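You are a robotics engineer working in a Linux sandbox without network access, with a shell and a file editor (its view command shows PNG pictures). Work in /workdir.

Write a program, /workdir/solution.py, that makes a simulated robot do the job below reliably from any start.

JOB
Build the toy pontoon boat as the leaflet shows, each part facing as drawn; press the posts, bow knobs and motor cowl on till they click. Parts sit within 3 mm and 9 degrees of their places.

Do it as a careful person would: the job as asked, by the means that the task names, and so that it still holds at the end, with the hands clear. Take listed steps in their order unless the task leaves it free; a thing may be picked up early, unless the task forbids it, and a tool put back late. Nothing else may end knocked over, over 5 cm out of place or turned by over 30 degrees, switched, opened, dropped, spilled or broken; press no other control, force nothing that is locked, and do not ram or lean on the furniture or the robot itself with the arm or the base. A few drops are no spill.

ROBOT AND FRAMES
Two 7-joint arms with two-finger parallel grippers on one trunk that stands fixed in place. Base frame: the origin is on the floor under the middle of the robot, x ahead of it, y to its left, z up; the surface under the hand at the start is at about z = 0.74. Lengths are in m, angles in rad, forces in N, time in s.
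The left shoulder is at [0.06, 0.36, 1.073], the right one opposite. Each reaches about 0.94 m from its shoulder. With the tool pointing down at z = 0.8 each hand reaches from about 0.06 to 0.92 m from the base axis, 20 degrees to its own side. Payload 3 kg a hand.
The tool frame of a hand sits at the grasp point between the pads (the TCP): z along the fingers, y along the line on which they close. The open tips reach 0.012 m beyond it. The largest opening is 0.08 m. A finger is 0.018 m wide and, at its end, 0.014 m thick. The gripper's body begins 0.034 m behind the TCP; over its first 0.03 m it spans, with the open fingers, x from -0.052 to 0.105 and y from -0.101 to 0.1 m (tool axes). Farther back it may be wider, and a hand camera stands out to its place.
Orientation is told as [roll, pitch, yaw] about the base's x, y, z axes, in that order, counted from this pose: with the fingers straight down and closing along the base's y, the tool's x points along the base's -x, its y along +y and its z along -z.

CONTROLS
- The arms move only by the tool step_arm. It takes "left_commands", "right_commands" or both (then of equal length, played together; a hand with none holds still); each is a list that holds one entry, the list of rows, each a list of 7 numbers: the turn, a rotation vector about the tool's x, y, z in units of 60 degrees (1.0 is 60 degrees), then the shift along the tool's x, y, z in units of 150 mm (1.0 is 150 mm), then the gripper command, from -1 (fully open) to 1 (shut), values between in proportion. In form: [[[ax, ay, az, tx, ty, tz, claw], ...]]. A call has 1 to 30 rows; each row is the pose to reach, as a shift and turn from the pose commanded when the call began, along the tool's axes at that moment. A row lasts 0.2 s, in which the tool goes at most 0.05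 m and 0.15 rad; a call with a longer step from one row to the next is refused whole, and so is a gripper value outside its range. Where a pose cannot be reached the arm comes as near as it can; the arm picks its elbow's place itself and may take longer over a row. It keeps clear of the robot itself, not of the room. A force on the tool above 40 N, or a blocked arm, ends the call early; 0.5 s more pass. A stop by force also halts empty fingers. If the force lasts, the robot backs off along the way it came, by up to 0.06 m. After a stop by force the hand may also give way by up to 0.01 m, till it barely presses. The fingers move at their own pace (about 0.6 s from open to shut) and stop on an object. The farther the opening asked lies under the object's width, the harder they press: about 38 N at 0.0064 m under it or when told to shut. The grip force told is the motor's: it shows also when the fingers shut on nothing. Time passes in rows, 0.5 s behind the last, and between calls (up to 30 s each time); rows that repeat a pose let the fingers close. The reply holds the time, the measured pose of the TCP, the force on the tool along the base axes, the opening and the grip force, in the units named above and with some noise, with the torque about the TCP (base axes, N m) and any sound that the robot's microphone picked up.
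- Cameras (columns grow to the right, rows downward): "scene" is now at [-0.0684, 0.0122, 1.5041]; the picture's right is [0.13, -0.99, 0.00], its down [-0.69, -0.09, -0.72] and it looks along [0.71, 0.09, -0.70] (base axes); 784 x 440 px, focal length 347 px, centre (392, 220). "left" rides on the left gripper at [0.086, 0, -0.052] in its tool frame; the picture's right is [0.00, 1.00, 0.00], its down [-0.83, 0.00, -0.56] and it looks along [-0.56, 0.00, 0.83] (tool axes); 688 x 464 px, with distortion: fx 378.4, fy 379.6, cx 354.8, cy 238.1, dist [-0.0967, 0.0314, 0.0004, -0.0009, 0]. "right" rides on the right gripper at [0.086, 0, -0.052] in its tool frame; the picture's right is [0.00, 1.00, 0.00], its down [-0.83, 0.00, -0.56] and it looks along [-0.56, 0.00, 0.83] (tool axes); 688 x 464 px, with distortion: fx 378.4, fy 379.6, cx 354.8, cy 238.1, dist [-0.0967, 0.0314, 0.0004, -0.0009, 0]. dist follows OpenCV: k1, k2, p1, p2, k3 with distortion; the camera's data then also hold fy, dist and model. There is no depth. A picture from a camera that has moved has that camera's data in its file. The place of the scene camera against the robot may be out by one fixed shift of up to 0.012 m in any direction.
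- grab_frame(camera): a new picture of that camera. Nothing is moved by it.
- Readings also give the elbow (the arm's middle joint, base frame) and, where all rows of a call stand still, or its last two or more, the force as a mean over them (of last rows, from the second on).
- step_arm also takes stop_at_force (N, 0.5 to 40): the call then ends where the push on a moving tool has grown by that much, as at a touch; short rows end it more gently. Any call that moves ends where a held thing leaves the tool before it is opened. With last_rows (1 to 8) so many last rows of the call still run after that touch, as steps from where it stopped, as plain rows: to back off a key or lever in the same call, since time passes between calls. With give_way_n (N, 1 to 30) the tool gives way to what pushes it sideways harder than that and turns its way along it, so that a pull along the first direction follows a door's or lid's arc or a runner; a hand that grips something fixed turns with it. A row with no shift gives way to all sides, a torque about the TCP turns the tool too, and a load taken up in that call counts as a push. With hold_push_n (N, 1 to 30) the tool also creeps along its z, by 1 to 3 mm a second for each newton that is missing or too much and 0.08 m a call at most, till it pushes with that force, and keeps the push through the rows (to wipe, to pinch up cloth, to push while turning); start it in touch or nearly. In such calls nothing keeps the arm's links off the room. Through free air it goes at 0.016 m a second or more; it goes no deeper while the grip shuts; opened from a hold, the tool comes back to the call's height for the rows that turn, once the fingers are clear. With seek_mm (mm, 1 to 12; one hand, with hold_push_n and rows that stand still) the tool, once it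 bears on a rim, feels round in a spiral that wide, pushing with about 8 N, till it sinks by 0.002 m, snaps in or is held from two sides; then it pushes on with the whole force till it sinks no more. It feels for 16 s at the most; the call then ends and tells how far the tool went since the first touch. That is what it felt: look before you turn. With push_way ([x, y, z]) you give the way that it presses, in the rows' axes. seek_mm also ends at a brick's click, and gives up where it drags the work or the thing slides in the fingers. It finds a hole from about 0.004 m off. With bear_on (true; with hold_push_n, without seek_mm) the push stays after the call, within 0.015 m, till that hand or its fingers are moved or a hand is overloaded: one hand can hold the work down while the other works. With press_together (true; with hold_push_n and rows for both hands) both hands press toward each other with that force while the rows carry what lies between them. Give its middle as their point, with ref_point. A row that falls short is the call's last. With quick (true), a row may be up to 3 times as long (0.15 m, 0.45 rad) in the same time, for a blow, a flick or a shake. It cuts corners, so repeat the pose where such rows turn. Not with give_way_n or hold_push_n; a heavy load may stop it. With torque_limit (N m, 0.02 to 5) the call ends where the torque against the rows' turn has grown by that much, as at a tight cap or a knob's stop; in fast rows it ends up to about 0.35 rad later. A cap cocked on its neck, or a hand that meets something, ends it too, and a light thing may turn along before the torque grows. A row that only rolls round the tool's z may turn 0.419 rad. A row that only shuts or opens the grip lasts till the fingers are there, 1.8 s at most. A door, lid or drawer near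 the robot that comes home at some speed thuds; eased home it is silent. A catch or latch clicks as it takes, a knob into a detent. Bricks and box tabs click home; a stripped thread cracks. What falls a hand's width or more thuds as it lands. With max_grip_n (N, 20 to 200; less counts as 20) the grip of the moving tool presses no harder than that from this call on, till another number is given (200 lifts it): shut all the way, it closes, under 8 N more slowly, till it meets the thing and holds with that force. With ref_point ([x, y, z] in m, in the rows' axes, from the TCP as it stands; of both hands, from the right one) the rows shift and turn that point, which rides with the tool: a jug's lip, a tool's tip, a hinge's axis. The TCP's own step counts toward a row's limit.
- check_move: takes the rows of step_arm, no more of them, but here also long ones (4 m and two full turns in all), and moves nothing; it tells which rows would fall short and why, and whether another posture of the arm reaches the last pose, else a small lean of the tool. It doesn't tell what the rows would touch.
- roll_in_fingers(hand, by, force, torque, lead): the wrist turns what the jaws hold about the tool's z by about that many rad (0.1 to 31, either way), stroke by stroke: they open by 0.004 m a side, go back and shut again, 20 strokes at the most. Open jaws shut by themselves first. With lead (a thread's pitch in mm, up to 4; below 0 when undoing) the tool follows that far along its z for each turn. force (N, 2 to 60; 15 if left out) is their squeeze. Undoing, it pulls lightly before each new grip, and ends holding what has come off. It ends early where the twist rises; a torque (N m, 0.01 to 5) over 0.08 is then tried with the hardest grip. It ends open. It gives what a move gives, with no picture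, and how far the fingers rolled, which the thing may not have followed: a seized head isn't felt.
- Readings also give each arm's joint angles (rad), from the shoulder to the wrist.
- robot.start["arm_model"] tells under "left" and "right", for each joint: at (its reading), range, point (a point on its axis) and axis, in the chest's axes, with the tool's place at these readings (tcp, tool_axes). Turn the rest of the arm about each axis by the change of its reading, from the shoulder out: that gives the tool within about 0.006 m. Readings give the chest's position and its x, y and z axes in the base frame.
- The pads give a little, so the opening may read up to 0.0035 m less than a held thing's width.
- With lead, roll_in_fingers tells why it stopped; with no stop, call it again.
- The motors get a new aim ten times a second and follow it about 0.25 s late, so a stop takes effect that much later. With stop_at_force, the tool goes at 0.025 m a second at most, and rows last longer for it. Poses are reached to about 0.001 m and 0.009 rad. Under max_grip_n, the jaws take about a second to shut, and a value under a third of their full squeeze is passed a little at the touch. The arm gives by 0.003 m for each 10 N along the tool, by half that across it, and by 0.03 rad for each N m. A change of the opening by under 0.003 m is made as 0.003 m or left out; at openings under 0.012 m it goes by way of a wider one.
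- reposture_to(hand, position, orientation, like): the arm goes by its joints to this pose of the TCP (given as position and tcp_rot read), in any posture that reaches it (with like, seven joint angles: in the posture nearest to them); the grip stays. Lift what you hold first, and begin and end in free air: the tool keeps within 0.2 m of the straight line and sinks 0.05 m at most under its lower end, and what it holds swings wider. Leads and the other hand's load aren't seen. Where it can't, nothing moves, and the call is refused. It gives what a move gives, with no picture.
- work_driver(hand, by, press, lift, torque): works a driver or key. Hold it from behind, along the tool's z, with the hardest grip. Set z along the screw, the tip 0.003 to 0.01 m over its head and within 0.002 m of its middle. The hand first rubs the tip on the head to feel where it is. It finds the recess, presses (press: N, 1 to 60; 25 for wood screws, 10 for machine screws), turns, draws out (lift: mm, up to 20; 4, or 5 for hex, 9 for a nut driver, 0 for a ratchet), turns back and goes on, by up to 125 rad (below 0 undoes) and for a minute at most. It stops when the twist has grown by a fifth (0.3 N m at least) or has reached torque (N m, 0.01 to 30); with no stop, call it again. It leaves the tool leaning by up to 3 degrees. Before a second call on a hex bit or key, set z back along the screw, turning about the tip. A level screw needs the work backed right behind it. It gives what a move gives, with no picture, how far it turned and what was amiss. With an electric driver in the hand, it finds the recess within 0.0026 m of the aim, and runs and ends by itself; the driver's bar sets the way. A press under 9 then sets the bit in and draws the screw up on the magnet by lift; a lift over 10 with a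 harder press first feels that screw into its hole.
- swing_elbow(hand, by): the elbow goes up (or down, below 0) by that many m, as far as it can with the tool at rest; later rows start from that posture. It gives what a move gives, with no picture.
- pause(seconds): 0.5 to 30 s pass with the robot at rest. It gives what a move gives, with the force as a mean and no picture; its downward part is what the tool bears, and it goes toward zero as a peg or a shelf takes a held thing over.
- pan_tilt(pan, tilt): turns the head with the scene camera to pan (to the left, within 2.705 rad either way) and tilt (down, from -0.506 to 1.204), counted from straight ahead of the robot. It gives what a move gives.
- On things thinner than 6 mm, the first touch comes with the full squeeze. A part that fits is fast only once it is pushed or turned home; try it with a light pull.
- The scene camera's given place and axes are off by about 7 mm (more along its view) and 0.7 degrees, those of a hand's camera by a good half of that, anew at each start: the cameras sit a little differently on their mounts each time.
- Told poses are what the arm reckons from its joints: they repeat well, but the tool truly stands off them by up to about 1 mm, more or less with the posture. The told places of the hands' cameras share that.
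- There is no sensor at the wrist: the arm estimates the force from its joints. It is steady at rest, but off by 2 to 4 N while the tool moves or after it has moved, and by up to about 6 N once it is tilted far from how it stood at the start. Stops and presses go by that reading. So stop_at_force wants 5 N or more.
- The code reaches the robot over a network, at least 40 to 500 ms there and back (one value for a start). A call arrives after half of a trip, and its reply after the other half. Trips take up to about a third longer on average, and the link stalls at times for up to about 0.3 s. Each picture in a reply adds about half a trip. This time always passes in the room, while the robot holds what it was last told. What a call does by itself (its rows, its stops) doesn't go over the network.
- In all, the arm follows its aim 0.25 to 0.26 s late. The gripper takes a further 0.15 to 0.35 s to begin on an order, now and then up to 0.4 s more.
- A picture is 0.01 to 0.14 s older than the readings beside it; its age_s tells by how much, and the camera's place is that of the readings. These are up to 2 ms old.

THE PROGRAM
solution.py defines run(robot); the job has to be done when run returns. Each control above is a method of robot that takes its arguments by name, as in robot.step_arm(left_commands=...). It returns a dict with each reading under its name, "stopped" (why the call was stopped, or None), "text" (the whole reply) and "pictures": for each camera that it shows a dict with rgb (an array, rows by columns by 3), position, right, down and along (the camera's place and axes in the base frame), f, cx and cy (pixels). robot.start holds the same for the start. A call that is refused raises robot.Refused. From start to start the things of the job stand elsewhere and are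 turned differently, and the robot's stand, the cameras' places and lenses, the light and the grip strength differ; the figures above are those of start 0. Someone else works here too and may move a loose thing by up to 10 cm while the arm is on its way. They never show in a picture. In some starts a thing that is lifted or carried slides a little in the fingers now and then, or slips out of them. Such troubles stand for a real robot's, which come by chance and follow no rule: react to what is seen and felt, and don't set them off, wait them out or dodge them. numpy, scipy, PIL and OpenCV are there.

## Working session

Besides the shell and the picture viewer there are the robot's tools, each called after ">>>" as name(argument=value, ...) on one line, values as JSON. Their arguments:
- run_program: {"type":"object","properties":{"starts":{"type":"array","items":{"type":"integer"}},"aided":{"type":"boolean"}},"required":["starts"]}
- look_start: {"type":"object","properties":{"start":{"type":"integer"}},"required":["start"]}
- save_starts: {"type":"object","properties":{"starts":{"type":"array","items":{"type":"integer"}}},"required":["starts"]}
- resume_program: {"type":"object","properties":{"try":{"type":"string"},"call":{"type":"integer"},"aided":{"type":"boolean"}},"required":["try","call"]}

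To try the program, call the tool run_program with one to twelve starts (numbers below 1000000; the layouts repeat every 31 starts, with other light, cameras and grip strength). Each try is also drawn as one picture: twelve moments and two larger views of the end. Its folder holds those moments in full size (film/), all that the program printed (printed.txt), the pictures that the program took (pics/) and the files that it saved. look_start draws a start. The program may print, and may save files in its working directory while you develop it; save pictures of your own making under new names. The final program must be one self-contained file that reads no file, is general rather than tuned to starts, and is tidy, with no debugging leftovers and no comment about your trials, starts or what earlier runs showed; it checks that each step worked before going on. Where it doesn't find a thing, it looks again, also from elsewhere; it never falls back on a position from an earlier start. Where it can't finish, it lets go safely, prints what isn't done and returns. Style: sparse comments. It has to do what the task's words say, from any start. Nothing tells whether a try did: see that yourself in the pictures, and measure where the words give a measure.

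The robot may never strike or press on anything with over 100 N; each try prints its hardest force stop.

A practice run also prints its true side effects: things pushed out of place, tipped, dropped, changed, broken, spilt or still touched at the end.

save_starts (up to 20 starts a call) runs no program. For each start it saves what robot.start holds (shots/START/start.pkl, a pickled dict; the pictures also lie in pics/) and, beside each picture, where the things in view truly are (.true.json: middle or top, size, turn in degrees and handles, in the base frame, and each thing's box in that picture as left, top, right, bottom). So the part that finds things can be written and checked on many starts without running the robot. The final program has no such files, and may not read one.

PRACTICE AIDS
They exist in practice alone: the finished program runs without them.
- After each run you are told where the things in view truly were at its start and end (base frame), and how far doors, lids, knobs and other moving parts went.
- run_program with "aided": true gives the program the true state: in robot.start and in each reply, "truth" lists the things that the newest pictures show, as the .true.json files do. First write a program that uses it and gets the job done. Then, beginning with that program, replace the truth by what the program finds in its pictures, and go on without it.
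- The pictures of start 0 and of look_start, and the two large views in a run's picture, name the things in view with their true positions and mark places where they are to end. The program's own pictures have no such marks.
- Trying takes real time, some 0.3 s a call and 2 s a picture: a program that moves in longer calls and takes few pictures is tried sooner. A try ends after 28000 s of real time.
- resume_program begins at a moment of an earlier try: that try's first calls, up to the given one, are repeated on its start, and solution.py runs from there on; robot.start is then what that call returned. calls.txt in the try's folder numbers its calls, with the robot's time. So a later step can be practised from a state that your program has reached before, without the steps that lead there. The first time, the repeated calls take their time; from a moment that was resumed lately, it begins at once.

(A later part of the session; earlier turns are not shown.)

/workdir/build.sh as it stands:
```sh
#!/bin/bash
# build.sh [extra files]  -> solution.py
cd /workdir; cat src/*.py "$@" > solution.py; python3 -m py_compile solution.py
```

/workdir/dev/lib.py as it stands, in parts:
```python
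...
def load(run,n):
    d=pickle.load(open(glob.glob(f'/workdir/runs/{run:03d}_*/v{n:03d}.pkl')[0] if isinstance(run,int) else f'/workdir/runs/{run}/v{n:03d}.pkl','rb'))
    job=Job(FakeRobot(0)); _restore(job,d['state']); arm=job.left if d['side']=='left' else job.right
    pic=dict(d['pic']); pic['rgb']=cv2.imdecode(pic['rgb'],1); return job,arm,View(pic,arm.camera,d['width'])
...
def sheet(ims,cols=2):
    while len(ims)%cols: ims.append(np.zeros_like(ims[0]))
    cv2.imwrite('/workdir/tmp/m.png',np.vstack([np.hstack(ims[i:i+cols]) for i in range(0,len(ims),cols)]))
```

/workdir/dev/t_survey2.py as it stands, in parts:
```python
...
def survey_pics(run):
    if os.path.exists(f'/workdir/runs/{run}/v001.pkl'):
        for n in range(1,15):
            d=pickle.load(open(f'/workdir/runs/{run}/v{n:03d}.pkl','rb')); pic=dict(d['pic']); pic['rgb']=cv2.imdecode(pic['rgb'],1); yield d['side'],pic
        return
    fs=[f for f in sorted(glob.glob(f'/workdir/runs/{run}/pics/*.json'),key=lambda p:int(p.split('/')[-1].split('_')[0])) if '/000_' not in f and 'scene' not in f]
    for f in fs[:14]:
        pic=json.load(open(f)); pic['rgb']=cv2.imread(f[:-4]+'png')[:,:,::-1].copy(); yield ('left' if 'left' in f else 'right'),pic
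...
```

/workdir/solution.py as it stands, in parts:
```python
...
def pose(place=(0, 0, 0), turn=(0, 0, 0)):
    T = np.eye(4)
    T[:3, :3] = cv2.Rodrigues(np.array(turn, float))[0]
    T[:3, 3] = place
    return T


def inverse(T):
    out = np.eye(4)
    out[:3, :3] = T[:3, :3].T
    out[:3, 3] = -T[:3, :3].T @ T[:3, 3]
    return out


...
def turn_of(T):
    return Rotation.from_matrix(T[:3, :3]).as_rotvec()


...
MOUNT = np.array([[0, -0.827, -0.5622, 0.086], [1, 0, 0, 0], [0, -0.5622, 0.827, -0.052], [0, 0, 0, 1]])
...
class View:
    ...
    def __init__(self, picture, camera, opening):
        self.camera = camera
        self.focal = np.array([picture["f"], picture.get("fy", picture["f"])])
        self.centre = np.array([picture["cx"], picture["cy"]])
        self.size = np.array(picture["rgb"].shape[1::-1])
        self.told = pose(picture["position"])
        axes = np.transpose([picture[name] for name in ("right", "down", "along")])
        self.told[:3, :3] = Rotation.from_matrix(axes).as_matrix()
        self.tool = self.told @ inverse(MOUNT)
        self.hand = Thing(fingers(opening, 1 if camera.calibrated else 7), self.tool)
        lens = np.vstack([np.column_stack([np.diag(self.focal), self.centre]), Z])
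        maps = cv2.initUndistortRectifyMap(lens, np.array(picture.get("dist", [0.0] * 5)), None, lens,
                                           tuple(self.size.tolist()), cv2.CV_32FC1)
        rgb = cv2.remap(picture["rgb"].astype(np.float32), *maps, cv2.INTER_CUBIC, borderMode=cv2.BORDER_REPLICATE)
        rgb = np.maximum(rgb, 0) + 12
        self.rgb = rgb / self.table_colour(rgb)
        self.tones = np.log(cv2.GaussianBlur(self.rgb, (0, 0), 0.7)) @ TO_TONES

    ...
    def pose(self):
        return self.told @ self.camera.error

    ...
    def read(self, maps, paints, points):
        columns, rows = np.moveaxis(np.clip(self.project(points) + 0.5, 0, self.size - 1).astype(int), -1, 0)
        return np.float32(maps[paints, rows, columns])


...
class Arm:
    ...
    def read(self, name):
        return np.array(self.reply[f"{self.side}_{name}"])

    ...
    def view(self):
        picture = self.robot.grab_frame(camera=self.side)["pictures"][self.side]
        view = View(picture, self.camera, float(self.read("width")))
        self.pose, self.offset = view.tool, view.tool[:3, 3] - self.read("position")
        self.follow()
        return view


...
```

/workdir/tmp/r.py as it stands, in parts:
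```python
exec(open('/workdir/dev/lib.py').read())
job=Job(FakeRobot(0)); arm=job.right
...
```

```bash
cd /workdir && ./build.sh && cp -r src tmp/src_v12 && cp solution.py tmp/final_v12.py && diff tmp/final_v11.py solution.py; awk 'length>120' solution.py | wc -l; ls runs | sed 's/.*start//' | sort -n | uniq | tr '\n' ' '
```

```text
1083c1083
<             shown = 0 if thing.pose is None else Verdict(view, thing, self.known(thing)).shown
---
>             shown = 0 if thing.pose is None or thing.lost else Verdict(view, thing, self.known(thing)).shown
1085c1085
<             thing.lost = not found and (thing.lost or shown > 0.7)
---
>             thing.lost |= not found and shown > 0.7
1631,1632c1631,1632
<             for _ in range(5):
<                 if gap(HULL.bounds, yard.pose, cloud([thing]), 0.03) < 0.025:
---
>             for margin in (0.025, 0.005, 0.005, 0.005, 0.005):
>                 if gap(HULL.bounds, yard.pose, cloud([thing]), 0.03) < margin:
0
0 1 2 3 4 5 6 7 8 9 10 11 12 13 14 15 16 17 18 19 20 21 22 23 24 25 26 27 28 29 30 31 32 33 34 35 36 37 38 39 40 41 42 43 44 45 46 47 48 49 50 62 63 64 65 66 67 68 69 70 71 72 73 74 75 76 77 78 79 80 81 93 94 96 97 98 100 104 
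```

>>> run_program(starts=[51,53,56,58,60,61,95,99,101,103,107,109])

```text
start 51: the program ran to its end; ended at 1375 s after 736 calls; force stops 0; side effects: none; picture: runs/041_start51/film.png
truly, at the start (base frame, m): boat hull middle [0.82, 0.139, 0.768], turned -87.0 degrees; middle plank middle [0.728, 0.391, 0.749], turned 10.0 degrees; red edged plank middle [0.74, 0.623, 0.749], turned 11.0 degrees; green edged plank middle [0.742, 0.484, 0.749], turned 1.0 degrees; toy bench middle [0.623, -0.01, 0.757], turned -74.0 degrees; toy bench middle [0.769, -0.093, 0.757], turned -81.0 degrees; toy bench middle [0.864, -0.101, 0.757], turned -103.0 degrees; helm console middle [0.823, -0.212, 0.763], turned -90.0 degrees; helm chair middle [0.663, -0.078, 0.761], turned -86.0 degrees; toy table middle [0.646, -0.231, 0.756], turned -102.0 degrees; toy cooler middle [0.8, -0.319, 0.752], turned -62.0 degrees; toy outboard middle [0.751, -0.255, 0.768], turned -86.0 degrees; boat canopy middle [0.623, 0.218, 0.75], turned 3.0 degrees; motor cowl middle [0.738, -0.195, 0.752], turned -117.0 degrees; red bow knob middle [0.664, -0.13, 0.748], turned -108.0 degrees; green bow knob middle [0.603, -0.16, 0.748], turned -84.0 degrees
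truly, at the end (base frame, m): boat hull middle [0.694, 0.247, 0.768], turned 11.0 degrees; middle plank middle [0.702, 0.248, 0.787], turned 11.0 degrees; red edged plank middle [0.693, 0.297, 0.787], turned 11.0 degrees; green edged plank middle [0.712, 0.199, 0.787], turned 11.0 degrees; toy bench middle [0.633, 0.288, 0.804], turned 11.0 degrees; toy bench middle [0.749, 0.31, 0.804], turned 11.0 degrees; toy bench middle [0.769, 0.208, 0.804], turned -169.0 degrees; helm chair middle [0.634, 0.186, 0.808], turned 11.0 degrees; toy table middle [0.758, 0.259, 0.803], turned -92.0 degrees; toy cooler middle [0.623, 0.233, 0.799], turned -170.0 degrees; toy outboard middle [0.542, 0.218, 0.78], turned 11.0 degrees; boat canopy middle [0.643, 0.237, 0.873], turned 10.0 degrees; motor cowl middle [0.542, 0.218, 0.811], turned 49.0 degrees; red bow knob middle [0.802, 0.326, 0.796], turned -99.0 degrees; green bow knob middle [0.824, 0.212, 0.796], turned -65.0 degrees; canopy post middle [0.602, 0.17, 0.829], turned -140.0 degrees

start 53: the program ran to its end; ended at 1485 s after 804 calls; force stops 0; side effects: none; picture: runs/041_start53/film.png
truly, at the start (base frame, m): boat hull middle [0.823, 0.171, 0.768], turned -93.0 degrees; middle plank middle [0.694, 0.4, 0.749], turned 3.0 degrees; red edged plank middle [0.835, 0.623, 0.749], turned -27.0 degrees; green edged plank middle [0.667, 0.476, 0.749], turned 0.0 degrees; toy bench middle [0.646, -0.035, 0.757], turned -62.0 degrees; toy bench middle [0.759, -0.069, 0.757], turned -104.0 degrees; toy bench middle [0.864, -0.063, 0.757], turned -90.0 degrees; helm console middle [0.833, -0.151, 0.763], turned -77.0 degrees; helm chair middle [0.838, -0.216, 0.761], turned -121.0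 degrees; toy table middle [0.687, -0.112, 0.756], turned -66.0 degrees; toy cooler middle [0.932, -0.227, 0.752], turned -115.0 degrees; toy outboard middle [0.633, -0.277, 0.768], turned -91.0 degrees; boat canopy middle [0.622, 0.238, 0.75], turned 24.0 degrees; motor cowl middle [0.7, -0.32, 0.752], turned -102.0 degrees; red bow knob middle [0.713, 0.005, 0.748], turned -121.0 degrees; green bow knob middle [0.637, -0.166, 0.748], turned -69.0 degrees
truly, at the end (base frame, m): boat hull middle [0.696, 0.236, 0.768], turned -10.0 degrees; middle plank middle [0.704, 0.234, 0.787], turned -9.0 degrees; red edged plank middle [0.713, 0.284, 0.787], turned -10.0 degrees; green edged plank middle [0.696, 0.185, 0.787], turned -9.0 degrees; toy bench middle [0.654, 0.296, 0.804], turned -9.0 degrees; toy bench middle [0.771, 0.276, 0.804], turned -10.0 degrees; toy bench middle [0.752, 0.173, 0.804], turned 171.0 degrees; helm console middle [0.661, 0.193, 0.81], turned -10.0 degrees; helm chair middle [0.618, 0.2, 0.808], turned -10.0 degrees; toy table middle [0.761, 0.225, 0.803], turned -73.0 degrees; toy cooler middle [0.625, 0.247, 0.799], turned 170.0 degrees; toy outboard middle [0.543, 0.261, 0.78], turned -10.0 degrees; boat canopy middle [0.645, 0.245, 0.873], turned 171.0 degrees; motor cowl middle [0.543, 0.261, 0.811], turned 68.0 degrees; red bow knob middle [0.825, 0.273, 0.796], turned -122.0 degrees; green bow knob middle [0.806, 0.158, 0.796], turned -80.0 degrees

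start 56: the program ran to its end; ended at 1538 s after 827 calls; force stops 0; side effects: none; picture: runs/041_start56/film.png
truly, at the start (base frame, m): boat hull middle [0.802, 0.182, 0.768], turned -98.0 degrees; middle plank middle [0.705, 0.405, 0.749], turned 0.0 degrees; red edged plank middle [0.698, 0.616, 0.749], turned -31.0 degrees; green edged plank middle [0.677, 0.476, 0.749], turned -1.0 degrees; toy bench middle [0.686, -0.1, 0.757], turned -84.0 degrees; toy bench middle [0.752, -0.065, 0.757], turned -88.0 degrees; toy bench middle [0.842, -0.088, 0.757], turned -103.0 degrees; helm console middle [0.919, -0.132, 0.763], turned -76.0 degrees; helm chair middle [0.763, -0.146, 0.761], turned -114.0 degrees; toy table middle [0.756, -0.205, 0.756], turned -63.0 degrees; toy cooler middle [0.896, -0.204, 0.752], turned -103.0 degrees; toy outboard middle [0.824, -0.186, 0.768], turned -113.0 degrees; boat canopy middle [0.608, 0.23, 0.75], turned -11.0 degrees; motor cowl middle [0.691, -0.287, 0.752], turned -68.0 degrees; red bow knob middle [0.539, -0.057, 0.748], turned -89.0 degrees; green bow knob middle [0.629, -0.212, 0.748], turned -66.0 degrees
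truly, at the end (base frame, m): boat hull middle [0.699, 0.247, 0.768], turned -10.0 degrees; middle plank middle [0.707, 0.246, 0.787], turned -10.0 degrees; red edged plank middle [0.717, 0.295, 0.787], turned -10.0 degrees; green edged plank middle [0.698, 0.197, 0.787], turned -10.0 degrees; toy bench middle [0.658, 0.307, 0.804], turned -10.0 degrees; toy bench middle [0.774, 0.287, 0.804], turned -10.0 degrees; toy bench middle [0.755, 0.185, 0.804], turned 170.0 degrees; helm console middle [0.663, 0.205, 0.81], turned -8.0 degrees; helm chair middle [0.621, 0.212, 0.808], turned -11.0 degrees; toy table middle [0.764, 0.235, 0.803], turned 107.0 degrees; toy cooler middle [0.628, 0.26, 0.799], turned 170.0 degrees; toy outboard middle [0.546, 0.274, 0.78], turned -10.0 degrees; boat canopy middle [0.648, 0.256, 0.873], turned 170.0 degrees; motor cowl middle [0.547, 0.274, 0.811], turned 100.0 degrees; red bow knob middle [0.829, 0.283, 0.796], turned -110.0 degrees; green bow knob middle [0.808, 0.169, 0.796], turned -47.0 degrees

start 58: the program ran to its end; ended at 1603 s after 731 calls; force stops 0; side effects: none; picture: runs/041_start58/film.png
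truly, at the start (base frame, m): boat hull middle [0.815, 0.137, 0.768], turned -86.0 degrees; middle plank middle [0.765, 0.37, 0.749], turned -3.0 degrees; red edged plank middle [0.812, 0.603, 0.749], turned 4.0 degrees; green edged plank middle [0.661, 0.476, 0.749], turned 3.0 degrees; toy bench middle [0.698, -0.053, 0.757], turned -91.0 degrees; toy bench middle [0.765, -0.093, 0.757], turned -110.0 degrees; toy bench middle [0.885, -0.091, 0.757], turned -97.0 degrees; helm console middle [0.815, -0.168, 0.763], turned -120.0 degrees; helm chair middle [0.661, -0.121, 0.761], turned -112.0 degrees; toy table middle [0.671, -0.176, 0.756], turned -82.0 degrees; toy cooler middle [0.81, -0.221, 0.752], turned -81.0 degrees; toy outboard middle [0.734, -0.317, 0.768], turned -109.0 degrees; boat canopy middle [0.639, 0.236, 0.75], turned -9.0 degrees; motor cowl middle [0.734, -0.202, 0.752], turned -119.0 degrees; red bow knob middle [0.546, -0.108, 0.748], turned -96.0 degrees; green bow knob middle [0.552, -0.067, 0.748], turned -63.0 degrees
truly, at the end (base frame, m): boat hull middle [0.693, 0.238, 0.768], turned -6.0 degrees; middle plank middle [0.701, 0.238, 0.787], turned -6.0 degrees; red edged plank middle [0.706, 0.287, 0.787], turned -6.0 degrees; green edged plank middle [0.696, 0.187, 0.787], turned -6.0 degrees; toy bench middle [0.647, 0.295, 0.804], turned -6.0 degrees; toy bench middle [0.764, 0.283, 0.804], turned -7.0 degrees; toy bench middle [0.753, 0.18, 0.804], turned 174.0 degrees; helm console middle [0.661, 0.192, 0.81], turned -6.0 degrees; helm chair middle [0.617, 0.197, 0.808], turned -6.0 degrees; toy table middle [0.758, 0.232, 0.803], turned -99.0 degrees; toy cooler middle [0.621, 0.246, 0.799], turned -6.0 degrees; toy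 outboard middle [0.538, 0.254, 0.78], turned -6.0 degrees; boat canopy middle [0.641, 0.243, 0.873], turned 174.0 degrees; motor cowl middle [0.539, 0.254, 0.811], turned 51.0 degrees; red bow knob middle [0.819, 0.283, 0.796], turned -112.0 degrees; canopy post middle [0.583, 0.191, 0.829], turned -156.0 degrees

start 60: the program ran to its end; ended at 1635 s after 768 calls; force stops 0; side effects: none; picture: runs/041_start60/film.png
truly, at the start (base frame, m): boat hull middle [0.781, 0.119, 0.768], turned -90.0 degrees; middle plank middle [0.768, 0.355, 0.749], turned -2.0 degrees; red edged plank middle [0.698, 0.582, 0.749], turned -9.0 degrees; green edged plank middle [0.703, 0.492, 0.749], turned 3.0 degrees; toy bench middle [0.656, -0.075, 0.757], turned -113.0 degrees; toy bench middle [0.781, -0.114, 0.757], turned -86.0 degrees; toy bench middle [0.842, -0.108, 0.757], turned -103.0 degrees; helm console middle [0.722, -0.111, 0.763], turned -99.0 degrees; helm chair middle [0.82, -0.23, 0.761], turned -91.0 degrees; toy table middle [0.701, -0.2, 0.756], turned -83.0 degrees; toy cooler middle [0.947, -0.295, 0.752], turned -117.0 degrees; toy outboard middle [0.76, -0.242, 0.768], turned -92.0 degrees; boat canopy middle [0.602, 0.225, 0.75], turned 7.0 degrees; motor cowl middle [0.693, -0.288, 0.752], turned -105.0 degrees; red bow knob middle [0.622, 0.031, 0.748], turned -124.0 degrees; green bow knob middle [0.614, -0.186, 0.748], turned -98.0 degrees
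truly, at the end (base frame, m): boat hull middle [0.686, 0.224, 0.768], turned -5.0 degrees; middle plank middle [0.694, 0.223, 0.787], turned -5.0 degrees; red edged plank middle [0.698, 0.273, 0.787], turned -5.0 degrees; green edged plank middle [0.69, 0.173, 0.787], turned -5.0 degrees; toy bench middle [0.639, 0.28, 0.804], turned -5.0 degrees; toy bench middle [0.756, 0.27, 0.804], turned -5.0 degrees; toy bench middle [0.747, 0.166, 0.804], turned 175.0 degrees; helm console middle [0.655, 0.178, 0.81], turned -5.0 degrees; helm chair middle [0.611, 0.181, 0.808], turned -5.0 degrees; toy table middle [0.753, 0.218, 0.803], turned 92.0 degrees; toy cooler middle [0.615, 0.23, 0.799], turned 175.0 degrees; toy outboard middle [0.531, 0.236, 0.78], turned -5.0 degrees; boat canopy middle [0.634, 0.227, 0.873], turned -4.0 degrees; motor cowl middle [0.532, 0.236, 0.811], turned 70.0 degrees; green bow knob middle [0.802, 0.156, 0.796], turned -81.0 degrees; canopy post middle [0.577, 0.174, 0.829], turned -125.0 degrees

start 61: the program ran to its end; ended at 1648 s after 847 calls; force stops 0; side effects: none; picture: runs/041_start61/film.png
truly, at the start (base frame, m): boat hull middle [0.788, 0.175, 0.768], turned -89.0 degrees; middle plank middle [0.776, 0.397, 0.749], turned -5.0 degrees; red edged plank middle [0.661, 0.598, 0.749], turned -18.0 degrees; green edged plank middle [0.682, 0.492, 0.749], turned -1.0 degrees; toy bench middle [0.699, -0.089, 0.757], turned -79.0 degrees; toy bench middle [0.77, -0.117, 0.757], turned -89.0 degrees; toy bench middle [0.842, -0.097, 0.757], turned -79.0 degrees; helm console middle [0.838, -0.221, 0.763], turned -75.0 degrees; helm chair middle [0.787, -0.189, 0.761], turned -92.0 degrees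; toy table middle [0.67, -0.171, 0.756], turned -86.0 degrees; toy cooler middle [0.745, -0.32, 0.752], turned -101.0 degrees; toy outboard middle [0.756, -0.25, 0.768], turned -93.0 degrees; boat canopy middle [0.613, 0.248, 0.75], turned -12.0 degrees; motor cowl middle [0.671, -0.319, 0.752], turned -108.0 degrees; red bow knob middle [0.676, -0.028, 0.748], turned -86.0 degrees; green bow knob middle [0.642, -0.093, 0.748], turned -82.0 degrees
truly, at the end (base frame, m): boat hull middle [0.701, 0.26, 0.768], turned -11.0 degrees; middle plank middle [0.709, 0.258, 0.787], turned -11.0 degrees; red edged plank middle [0.719, 0.307, 0.787], turned -11.0 degrees; green edged plank middle [0.7, 0.209, 0.787], turned -11.0 degrees; toy bench middle [0.66, 0.321, 0.804], turned -11.0 degrees; toy bench middle [0.776, 0.299, 0.804], turned -11.0 degrees; toy bench middle [0.756, 0.196, 0.804], turned 169.0 degrees; helm console middle [0.665, 0.218, 0.81], turned -11.0 degrees; helm chair middle [0.623, 0.226, 0.808], turned -11.0 degrees; toy table middle [0.767, 0.248, 0.803], turned -96.0 degrees; toy cooler middle [0.631, 0.273, 0.799], turned 170.0 degrees; toy outboard middle [0.549, 0.289, 0.78], turned -10.0 degrees; boat canopy middle [0.65, 0.269, 0.873], turned 169.0 degrees; motor cowl middle [0.549, 0.289, 0.811], turned 62.0 degrees; red bow knob middle [0.831, 0.294, 0.796], turned 96.0 degrees; green bow knob middle [0.81, 0.18, 0.796], turned -84.0 degrees

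start 95: the program ran to its end; ended at 1240 s after 718 calls; force stops 0; side effects: none; picture: runs/041_start95/film.png
truly, at the start (base frame, m): boat hull middle [0.803, 0.179, 0.768], turned -86.0 degrees; middle plank middle [0.746, 0.408, 0.749], turned -5.0 degrees; red edged plank middle [0.757, 0.625, 0.749], turned 16.0 degrees; green edged plank middle [0.658, 0.496, 0.749], turned -3.0 degrees; toy bench middle [0.675, -0.064, 0.757], turned -58.0 degrees; toy bench middle [0.638, 0.024, 0.757], turned -100.0 degrees; toy bench middle [0.756, -0.117, 0.757], turned -102.0 degrees; helm console middle [0.849, -0.106, 0.763], turned -78.0 degrees; helm chair middle [0.648, -0.137, 0.761], turned -92.0 degrees; toy table middle [0.746, -0.233, 0.756], turned -67.0 degrees; toy cooler middle [0.867, -0.285, 0.752], turned -93.0 degrees; toy outboard middle [0.765, -0.298, 0.768], turned -69.0 degrees; boat canopy middle [0.626, 0.238, 0.75], turned 2.0 degrees; motor cowl middle [0.671, -0.269, 0.752], turned -117.0 degrees; red bow knob middle [0.579, -0.111, 0.748], turned -62.0 degrees; green bow knob middle [0.547, -0.151, 0.748], turned -114.0 degrees
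truly, at the end (base frame, m): boat hull middle [0.68, 0.208, 0.768], turned -40.0 degrees; middle plank middle [0.686, 0.203, 0.787], turned -40.0 degrees; red edged plank middle [0.719, 0.241, 0.787], turned -40.0 degrees; green edged plank middle [0.654, 0.164, 0.787], turned -40.0 degrees; toy bench middle [0.764, 0.205, 0.804], turned -40.0 degrees; toy bench middle [0.697, 0.125, 0.804], turned 140.0 degrees; helm console middle [0.629, 0.189, 0.81], turned -40.0 degrees; helm chair middle [0.596, 0.217, 0.808], turned -40.0 degrees; toy table middle [0.73, 0.166, 0.803], turned 72.0 degrees; toy outboard middle [0.561, 0.308, 0.78], turned -40.0 degrees; boat canopy middle [0.64, 0.241, 0.873], turned -40.0 degrees; motor cowl middle [0.561, 0.308, 0.811], turned 27.0 degrees; red bow knob middle [0.81, 0.174, 0.796], turned -1.0 degrees; green bow knob middle [0.736, 0.086, 0.796], turned -165.0 degrees; canopy post middle [0.563, 0.231, 0.829], turned -130.0 degrees; canopy post middle [0.637, 0.32, 0.829], turned -130.0 degrees

start 99: the program ran to its end; ended at 1644 s after 860 calls; force stops 0; side effects: none; picture: runs/041_start99/film.png
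truly, at the start (base frame, m): boat hull middle [0.832, 0.168, 0.768], turned -85.0 degrees; middle plank middle [0.699, 0.403, 0.749], turned -1.0 degrees; red edged plank middle [0.792, 0.619, 0.749], turned -24.0 degrees; green edged plank middle [0.764, 0.488, 0.749], turned -3.0 degrees; toy bench middle [0.679, -0.09, 0.757], turned -94.0 degrees; toy bench middle [0.756, -0.075, 0.757], turned -92.0 degrees; toy bench middle [0.862, -0.059, 0.757], turned -102.0 degrees; helm console middle [0.866, -0.212, 0.763], turned -115.0 degrees; helm chair middle [0.761, -0.215, 0.761], turned -105.0 degrees; toy table middle [0.669, -0.239, 0.756], turned -67.0 degrees; toy cooler middle [0.807, -0.234, 0.752], turned -97.0 degrees; toy outboard middle [0.749, -0.302, 0.768], turned -88.0 degrees; boat canopy middle [0.62, 0.273, 0.75], turned -11.0 degrees; motor cowl middle [0.556, -0.259, 0.752], turned -84.0 degrees; red bow knob middle [0.717, -0.206, 0.748], turned -121.0 degrees; green bow knob middle [0.675, -0.184, 0.748], turned -102.0 degrees
truly, at the end (base frame, m): boat hull middle [0.693, 0.252, 0.768], turned -9.0 degrees; middle plank middle [0.701, 0.251, 0.787], turned -10.0 degrees; red edged plank middle [0.71, 0.3, 0.787], turned -10.0 degrees; green edged plank middle [0.693, 0.201, 0.787], turned -9.0 degrees; toy bench middle [0.651, 0.312, 0.804], turned -10.0 degrees; toy bench middle [0.767, 0.293, 0.804], turned -10.0 degrees; toy bench middle [0.749, 0.19, 0.804], turned 171.0 degrees; helm console middle [0.658, 0.209, 0.81], turned -9.0 degrees; helm chair middle [0.615, 0.216, 0.808], turned -10.0 degrees; toy table middle [0.757, 0.241, 0.803], turned 163.0 degrees; toy cooler middle [0.622, 0.264, 0.799], turned -9.0 degrees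; toy outboard middle [0.54, 0.278, 0.78], turned -10.0 degrees; boat canopy middle [0.641, 0.261, 0.873], turned -9.0 degrees; motor cowl middle [0.54, 0.277, 0.811], turned 50.0 degrees; red bow knob middle [0.822, 0.29, 0.796], turned 116.0 degrees; green bow knob middle [0.803, 0.175, 0.796], turned -92.0 degrees

start 101: the program ran to its end; ended at 1418 s after 786 calls; force stops 0; side effects: none; picture: runs/041_start101/film.png
truly, at the start (base frame, m): boat hull middle [0.793, 0.173, 0.768], turned -96.0 degrees; middle plank middle [0.71, 0.409, 0.749], turned -1.0 degrees; red edged plank middle [0.73, 0.611, 0.749], turned 12.0 degrees; green edged plank middle [0.727, 0.482, 0.749], turned -1.0 degrees; toy bench middle [0.679, -0.059, 0.757], turned -89.0 degrees; toy bench middle [0.762, -0.065, 0.757], turned -94.0 degrees; toy bench middle [0.859, -0.101, 0.757], turned -114.0 degrees; helm console middle [0.793, -0.142, 0.763], turned -100.0 degrees; helm chair middle [0.843, -0.225, 0.761], turned -105.0 degrees; toy table middle [0.672, -0.186, 0.756], turned -102.0 degrees; toy cooler middle [0.919, -0.247, 0.752], turned -84.0 degrees; toy outboard middle [0.772, -0.243, 0.768], turned -107.0 degrees; boat canopy middle [0.609, 0.225, 0.75], turned 7.0 degrees; motor cowl middle [0.691, -0.261, 0.752], turned -67.0 degrees; red bow knob middle [0.546, -0.124, 0.748], turned -61.0 degrees; green bow knob middle [0.622, -0.075, 0.748], turned -118.0 degrees
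truly, at the end (base frame, m): boat hull middle [0.699, 0.248, 0.768], turned -10.0 degrees; middle plank middle [0.707, 0.247, 0.787], turned -10.0 degrees; red edged plank middle [0.716, 0.295, 0.787], turned -10.0 degrees; green edged plank middle [0.698, 0.197, 0.787], turned -10.0 degrees; toy bench middle [0.657, 0.307, 0.804], turned -10.0 degrees; toy bench middle [0.773, 0.287, 0.804], turned -10.0 degrees; toy bench middle [0.755, 0.185, 0.804], turned 170.0 degrees; helm console middle [0.664, 0.205, 0.81], turned -9.0 degrees; helm chair middle [0.621, 0.213, 0.808], turned -9.0 degrees; toy table middle [0.764, 0.237, 0.803], turned -105.0 degrees; toy cooler middle [0.629, 0.261, 0.799], turned -10.0 degrees; toy outboard middle [0.546, 0.274, 0.78], turned -10.0 degrees; boat canopy middle [0.648, 0.257, 0.873], turned -10.0 degrees; motor cowl middle [0.546, 0.274, 0.811], turned 105.0 degrees; red bow knob middle [0.829, 0.284, 0.796], turned -84.0 degrees; green bow knob middle [0.809, 0.17, 0.796], turned 65.0 degrees

start 103: the program ran to its end; ended at 1955 s after 840 calls; force stops 0; side effects: none; picture: runs/041_start103/film.png
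truly, at the start (base frame, m): boat hull middle [0.779, 0.175, 0.768], turned -91.0 degrees; middle plank middle [0.713, 0.4, 0.749], turned 6.0 degrees; red edged plank middle [0.667, 0.585, 0.749], turned -8.0 degrees; green edged plank middle [0.78, 0.485, 0.749], turned 3.0 degrees; toy bench middle [0.688, -0.094, 0.757], turned -97.0 degrees; toy bench middle [0.775, -0.078, 0.757], turned -79.0 degrees; toy bench middle [0.848, -0.104, 0.757], turned -62.0 degrees; helm console middle [0.782, -0.143, 0.763], turned -97.0 degrees; helm chair middle [0.787, -0.196, 0.761], turned -125.0 degrees; toy table middle [0.639, -0.204, 0.756], turned -100.0 degrees; toy cooler middle [0.885, -0.212, 0.752], turned -117.0 degrees; toy outboard middle [0.777, -0.251, 0.768], turned -89.0 degrees; boat canopy middle [0.603, 0.261, 0.75], turned -1.0 degrees; motor cowl middle [0.581, -0.251, 0.752], turned -110.0 degrees; red bow knob middle [0.637, -0.12, 0.748], turned -92.0 degrees; green bow knob middle [0.661, -0.262, 0.748], turned -87.0 degrees
truly, at the end (base frame, m): boat hull middle [0.695, 0.236, 0.768], turned -10.0 degrees; middle plank middle [0.704, 0.235, 0.787], turned -10.0 degrees; red edged plank middle [0.713, 0.283, 0.787], turned -10.0 degrees; green edged plank middle [0.695, 0.185, 0.787], turned -10.0 degrees; toy bench middle [0.654, 0.296, 0.804], turned -9.0 degrees; toy bench middle [0.771, 0.275, 0.804], turned -10.0 degrees; toy bench middle [0.751, 0.173, 0.804], turned 170.0 degrees; helm console middle [0.66, 0.194, 0.81], turned -10.0 degrees; helm chair middle [0.617, 0.201, 0.808], turned -10.0 degrees; toy table middle [0.761, 0.225, 0.803], turned -108.0 degrees; toy cooler middle [0.626, 0.249, 0.799], turned -10.0 degrees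; toy outboard middle [0.543, 0.264, 0.78], turned -10.0 degrees; boat canopy middle [0.644, 0.245, 0.873], turned -10.0 degrees; motor cowl middle [0.543, 0.263, 0.811], turned -122.0 degrees; red bow knob middle [0.825, 0.272, 0.796], turned 102.0 degrees; green bow knob middle [0.805, 0.157, 0.796], turned -116.0 degrees

start 107: the program ran to its end; ended at 1369 s after 733 calls; force stops 0; side effects: none; picture: runs/041_start107/film.png
truly, at the start (base frame, m): boat hull middle [0.795, 0.165, 0.768], turned -82.0 degrees; middle plank middle [0.679, 0.401, 0.749], turned 6.0 degrees; red edged plank middle [0.744, 0.612, 0.749], turned -8.0 degrees; green edged plank middle [0.719, 0.481, 0.749], turned 0.0 degrees; toy bench middle [0.642, -0.083, 0.757], turned -79.0 degrees; toy bench middle [0.768, -0.131, 0.757], turned -83.0 degrees; toy bench middle [0.862, -0.097, 0.757], turned -89.0 degrees; helm console middle [0.928, -0.176, 0.763], turned -89.0 degrees; helm chair middle [0.798, -0.246, 0.761], turned -63.0 degrees; toy table middle [0.556, -0.157, 0.756], turned -88.0 degrees; toy cooler middle [0.75, -0.307, 0.752], turned -110.0 degrees; toy outboard middle [0.827, -0.196, 0.768], turned -84.0 degrees; boat canopy middle [0.611, 0.264, 0.75], turned -5.0 degrees; motor cowl middle [0.587, -0.247, 0.752], turned -66.0 degrees; red bow knob middle [0.548, -0.083, 0.748], turned -116.0 degrees; green bow knob middle [0.68, -0.222, 0.748], turned -55.0 degrees
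truly, at the end (base frame, m): boat hull middle [0.692, 0.255, 0.768], turned -5.0 degrees; middle plank middle [0.7, 0.254, 0.787], turned -5.0 degrees; red edged plank middle [0.704, 0.305, 0.787], turned -5.0 degrees; green edged plank middle [0.696, 0.205, 0.787], turned -5.0 degrees; toy bench middle [0.645, 0.312, 0.804], turned -4.0 degrees; toy bench middle [0.762, 0.302, 0.804], turned -5.0 degrees; toy bench middle [0.753, 0.198, 0.804], turned 175.0 degrees; helm console middle [0.661, 0.21, 0.81], turned -5.0 degrees; helm chair middle [0.618, 0.213, 0.808], turned -5.0 degrees; toy table middle [0.757, 0.249, 0.803], turned -93.0 degrees; toy cooler middle [0.62, 0.261, 0.799], turned -4.0 degrees; toy outboard middle [0.537, 0.268, 0.78], turned -5.0 degrees; boat canopy middle [0.64, 0.26, 0.873], turned 175.0 degrees; motor cowl middle [0.537, 0.268, 0.811], turned -71.0 degrees; red bow knob middle [0.817, 0.303, 0.796], turned -123.0 degrees; green bow knob middle [0.808, 0.188, 0.796], turned -85.0 degrees

start 109: the program ran to its end; ended at 1321 s after 732 calls; force stops 0; side effects: none; picture: runs/041_start109/film.png
truly, at the start (base frame, m): boat hull middle [0.8, 0.15, 0.768], turned -87.0 degrees; middle plank middle [0.755, 0.416, 0.749], turned 4.0 degrees; red edged plank middle [0.731, 0.604, 0.749], turned 7.0 degrees; green edged plank middle [0.761, 0.493, 0.749], turned -2.0 degrees; toy bench middle [0.565, 0.027, 0.757], turned -82.0 degrees; toy bench middle [0.763, -0.116, 0.757], turned -77.0 degrees; toy bench middle [0.868, -0.093, 0.757], turned -76.0 degrees; helm console middle [0.805, -0.214, 0.763], turned -89.0 degrees; helm chair middle [0.675, -0.134, 0.761], turned -87.0 degrees;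 toy table middle [0.72, -0.198, 0.756], turned -120.0 degrees; toy cooler middle [0.883, -0.255, 0.752], turned -110.0 degrees; toy outboard middle [0.778, -0.279, 0.768], turned -104.0 degrees; boat canopy middle [0.618, 0.272, 0.75], turned -1.0 degrees; motor cowl middle [0.711, -0.257, 0.752], turned -85.0 degrees; red bow knob middle [0.57, -0.068, 0.748], turned -80.0 degrees; green bow knob middle [0.553, -0.205, 0.748], turned -115.0 degrees
truly, at the end (base frame, m): boat hull middle [0.701, 0.251, 0.768], turned -10.0 degrees; middle plank middle [0.709, 0.25, 0.787], turned -10.0 degrees; red edged plank middle [0.718, 0.299, 0.787], turned -10.0 degrees; green edged plank middle [0.7, 0.2, 0.787], turned -10.0 degrees; toy bench middle [0.659, 0.311, 0.804], turned -10.0 degrees; toy bench middle [0.775, 0.291, 0.804], turned -10.0 degrees; toy bench middle [0.757, 0.189, 0.804], turned 170.0 degrees; helm console middle [0.665, 0.208, 0.81], turned -10.0 degrees; helm chair middle [0.623, 0.216, 0.808], turned -10.0 degrees; toy table middle [0.766, 0.24, 0.803], turned 52.0 degrees; toy cooler middle [0.631, 0.264, 0.799], turned -9.0 degrees; toy outboard middle [0.548, 0.277, 0.78], turned -10.0 degrees; boat canopy middle [0.65, 0.261, 0.873], turned -10.0 degrees; motor cowl middle [0.548, 0.277, 0.811], turned 78.0 degrees; red bow knob middle [0.831, 0.288, 0.796], turned -83.0 degrees; green bow knob middle [0.811, 0.173, 0.796], turned -137.0 degrees
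```

```bash
cd /workdir && cmp solution.py tmp/final_v12.py && cmp solution.py runs/041_start51/solution.py && echo same && cat runs/041_*/printed.txt | wc -c; cat > tmp/chk2.py <<'E'
import numpy as np
R={51:((702,248,11),'red 693 297;green 712 199;bpa 633 288;bpf 749 310;bs 769 208;ch 634 186;tab 758 259;coo 623 233;out 542 218;can 643 237;cowl 542 218;rk 802 326;gk 824 212'),
53:((704,234,-9.5),'red 713 284;green 696 185;bpa 654 296;bpf 771 276;bs 752 173;con 661 193;ch 618 200;tab 761 225;coo 625 247;out 543 261;can 645 245;cowl 543 261;rk 825 273;gk 806 158'),
56:((707,246,-10),'red 717 295;green 698 197;bpa 658 307;bpf 774 287;bs 755 185;con 663 205;ch 621 212;tab 764 235;coo 628 260;out 546 274;can 648 256;cowl 547 274;rk 829 283;gk 808 169'),
58:((701,238,-6),'red 706 287;green 696 187;bpa 647 295;bpf 764 283;bs 753 180;con 661 192;ch 617 197;tab 758 232;coo 621 246;out 538 254;can 641 243;cowl 539 254;rk 819 283'),
60:((694,223,-5),'red 698 273;green 690 173;bpa 639 280;bpf 756 270;bs 747 166;con 655 178;ch 611 181;tab 753 218;coo 615 230;out 531 236;can 634 227;cowl 532 236;gk 802 156'),
61:((709,258,-11),'red 719 307;green 700 209;bpa 660 321;bpf 776 299;bs 756 196;con 665 218;ch 623 226;tab 767 248;coo 631 273;out 549 289;can 650 269;cowl 549 289;rk 831 294;gk 810 180'),
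95:((686,203,-40),'red 719 241;green 654 164;bpf 764 205;bs 697 125;con 629 189;ch 596 217;tab 730 166;out 561 308;can 640 241;cowl 561 308;rk 810 174;gk 736 86'),
99:((701,251,-9.5),'red 710 300;green 693 201;bpa 651 312;bpf 767 293;bs 749 190;con 658 209;ch 615 216;tab 757 241;coo 622 264;out 540 278;can 641 261;cowl 540 277;rk 822 290;gk 803 175'),
101:((707,247,-10),'red 716 295;green 698 197;bpa 657 307;bpf 773 287;bs 755 185;con 664 205;ch 621 213;tab 764 237;coo 629 261;out 546 274;can 648 257;cowl 546 274;rk 829 284;gk 809 170'),
103:((704,235,-10),'red 713 283;green 695 185;bpa 654 296;bpf 771 275;bs 751 173;con 660 194;ch 617 201;tab 761 225;coo 626 249;out 543 264;can 644 245;cowl 543 263;rk 825 272;gk 805 157'),
107:((700,254,-5),'red 704 305;green 696 205;bpa 645 312;bpf 762 302;bs 753 198;con 661 210;ch 618 213;tab 757 249;coo 620 261;out 537 268;can 640 260;cowl 537 268;rk 817 303;gk 808 188'),
109:((709,250,-10),'red 718 299;green 700 200;bpa 659 311;bpf 775 291;bs 757 189;con 665 208;ch 623 216;tab 766 240;coo 631 264;out 548 277;can 650 261;cowl 548 277;rk 831 288;gk 811 173')}
S=dict(red=(0,50),green=(0,-50),bpa=(-60,52),bpf=(58,52),bs=(58,-52),con=(-35.5,-48),ch=(-79,-48),tab=(58,0),coo=(-80,0),out=(-163,0),can=(-60,0),cowl=(-163,0),rk=(113,58),gk=(113,-58))
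o=[]
for s,((x,y,a),t) in R.items():
    e={n:abs(complex(float(px)-x,float(py)-y)*np.exp(-1j*np.radians(a))-complex(*S[n])) for n,px,py in (it.split() for it in t.split(';'))}
    w=max(e,key=e.get); o.append(f'{s}: {w} {e[w]:.1f}')
print(' | '.join(o))
E
python3 tmp/chk2.py; cat > tmp/a.py <<'E'
exec(open('/workdir/dev/lib.py').read())
ims=[]
for d in sorted(glob.glob('/workdir/runs/041_*'),key=lambda p:int(p.split('start')[1])):
    s=int(d.split('start')[1]); fs=[f for f in sorted(glob.glob(d+'/pics/*.json'),key=lambda p:int(p.split('/')[-1].split('_')[0])) if 'scene' not in f and '/000_' not in f]
    P=[]
    for f in fs:
        j=json.load(open(f)); T=pose(j['position']); T[:3,:3]=np.transpose([j[k] for k in('right','down','along')]); P.append(T@inverse(MOUNT))
    calls=[l.split()[-1] for l in open(d+'/calls.txt')]; g=[i for i,c in enumerate(calls) if c=='grab_frame']
    rounds=[i for i in range(14,len(P)-2) if all(np.linalg.norm((P[i]-P[i+k])[:3,3])<.03 and np.linalg.norm(turn_of(inverse(P[i+k-1])@P[i+k]))>1.5 for k in (1,2))]
    review=[i for i in rounds if P[i][2,3]>1.015][-1]
    print(s,'searches (moves since the look before):',[g[i]-g[i-1]-1 for i in rounds if i!=review])
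    if s in (51,58,60,95):
        im=cv2.imread(fs[review+1][:-4]+'png')[::-1,::-1].copy(); cv2.putText(im,str(s),(5,22),0,.8,(0,255,255),2); ims.append(im)
sheet(ims,2)
E
timeout 200 python3 tmp/a.py
```

```text
same
0
51: out 1.1 | 53: bpf 1.2 | 56: red 1.3 | 58: con 2.0 | 60: out 1.4 | 61: tab 1.5 | 95: ch 1.4 | 99: tab 1.3 | 101: bpa 1.6 | 103: bpf 1.4 | 107: gk 1.7 | 109: out 1.4
51 searches (moves since the look before): [2]
53 searches (moves since the look before): [7, 2]
56 searches (moves since the look before): [2]
58 searches (moves since the look before): [3]
60 searches (moves since the look before): [1]
61 searches (moves since the look before): [9, 9, 9]
95 searches (moves since the look before): []
99 searches (moves since the look before): [9, 9, 1, 1, 5]
101 searches (moves since the look before): [2]
103 searches (moves since the look before): [7, 9, 7, 6, 9]
107 searches (moves since the look before): [3]
109 searches (moves since the look before): [4]
```

View /workdir/tmp/m.png

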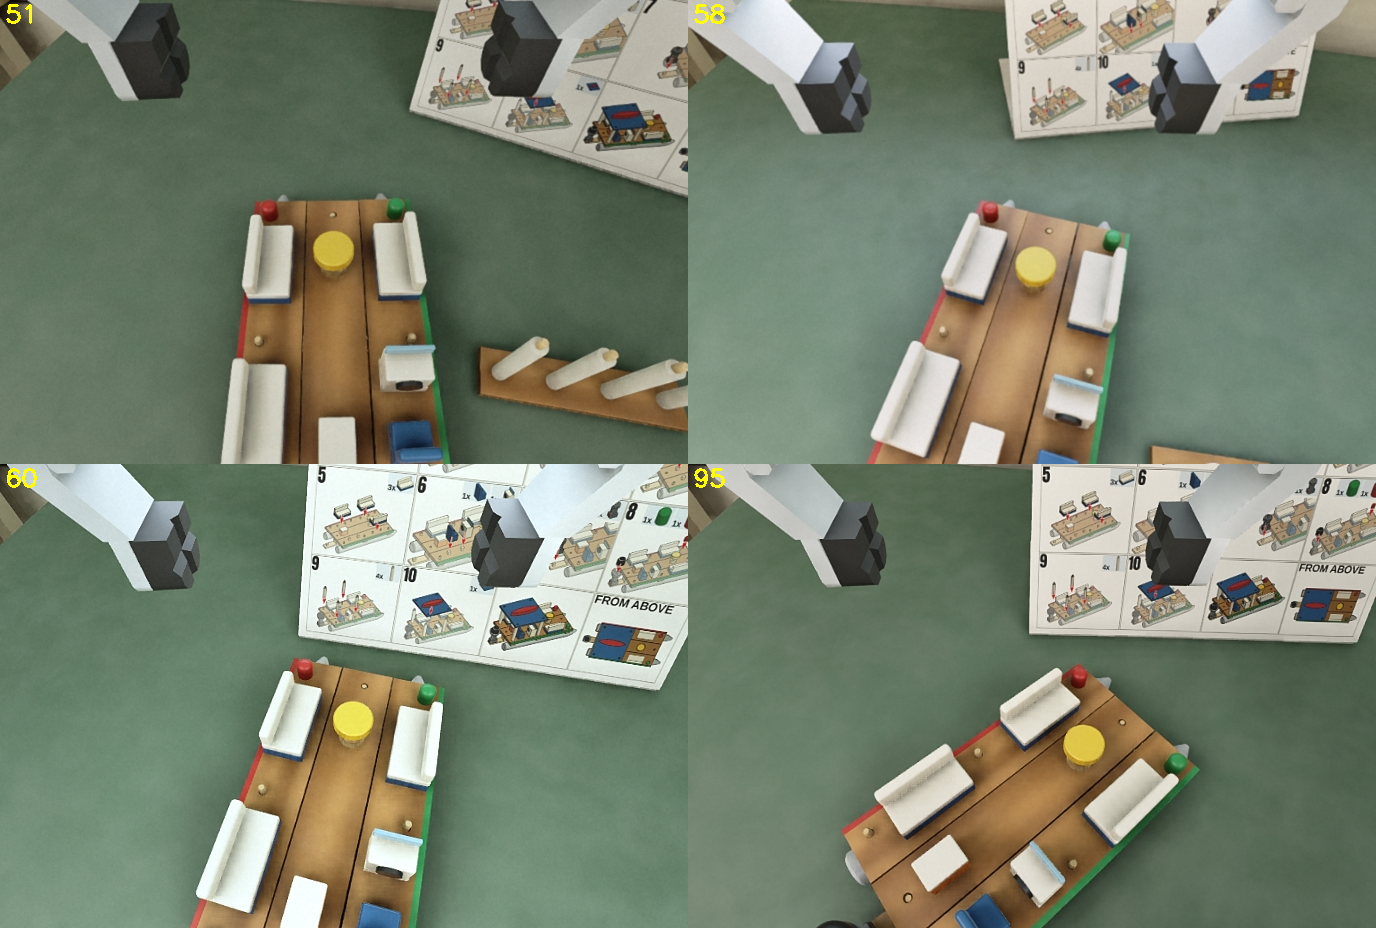

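```bash
cd /workdir && cmp solution.py tmp/final_v12.py && echo "identical to final_v12" && python3 -c "import ast;ast.parse(open('solution.py').read());print('parses')" && wc -l solution.py && grep -nE "open\(|pickle|truth|imwrite|imread|np\.(load|save)|json" solution.py | head
```

```text
identical to final_v12
parses
1840 solution.py
1542:    def lay_open(self, thing):
1578:                or not thing.upright and self.lay_open(thing)):
```

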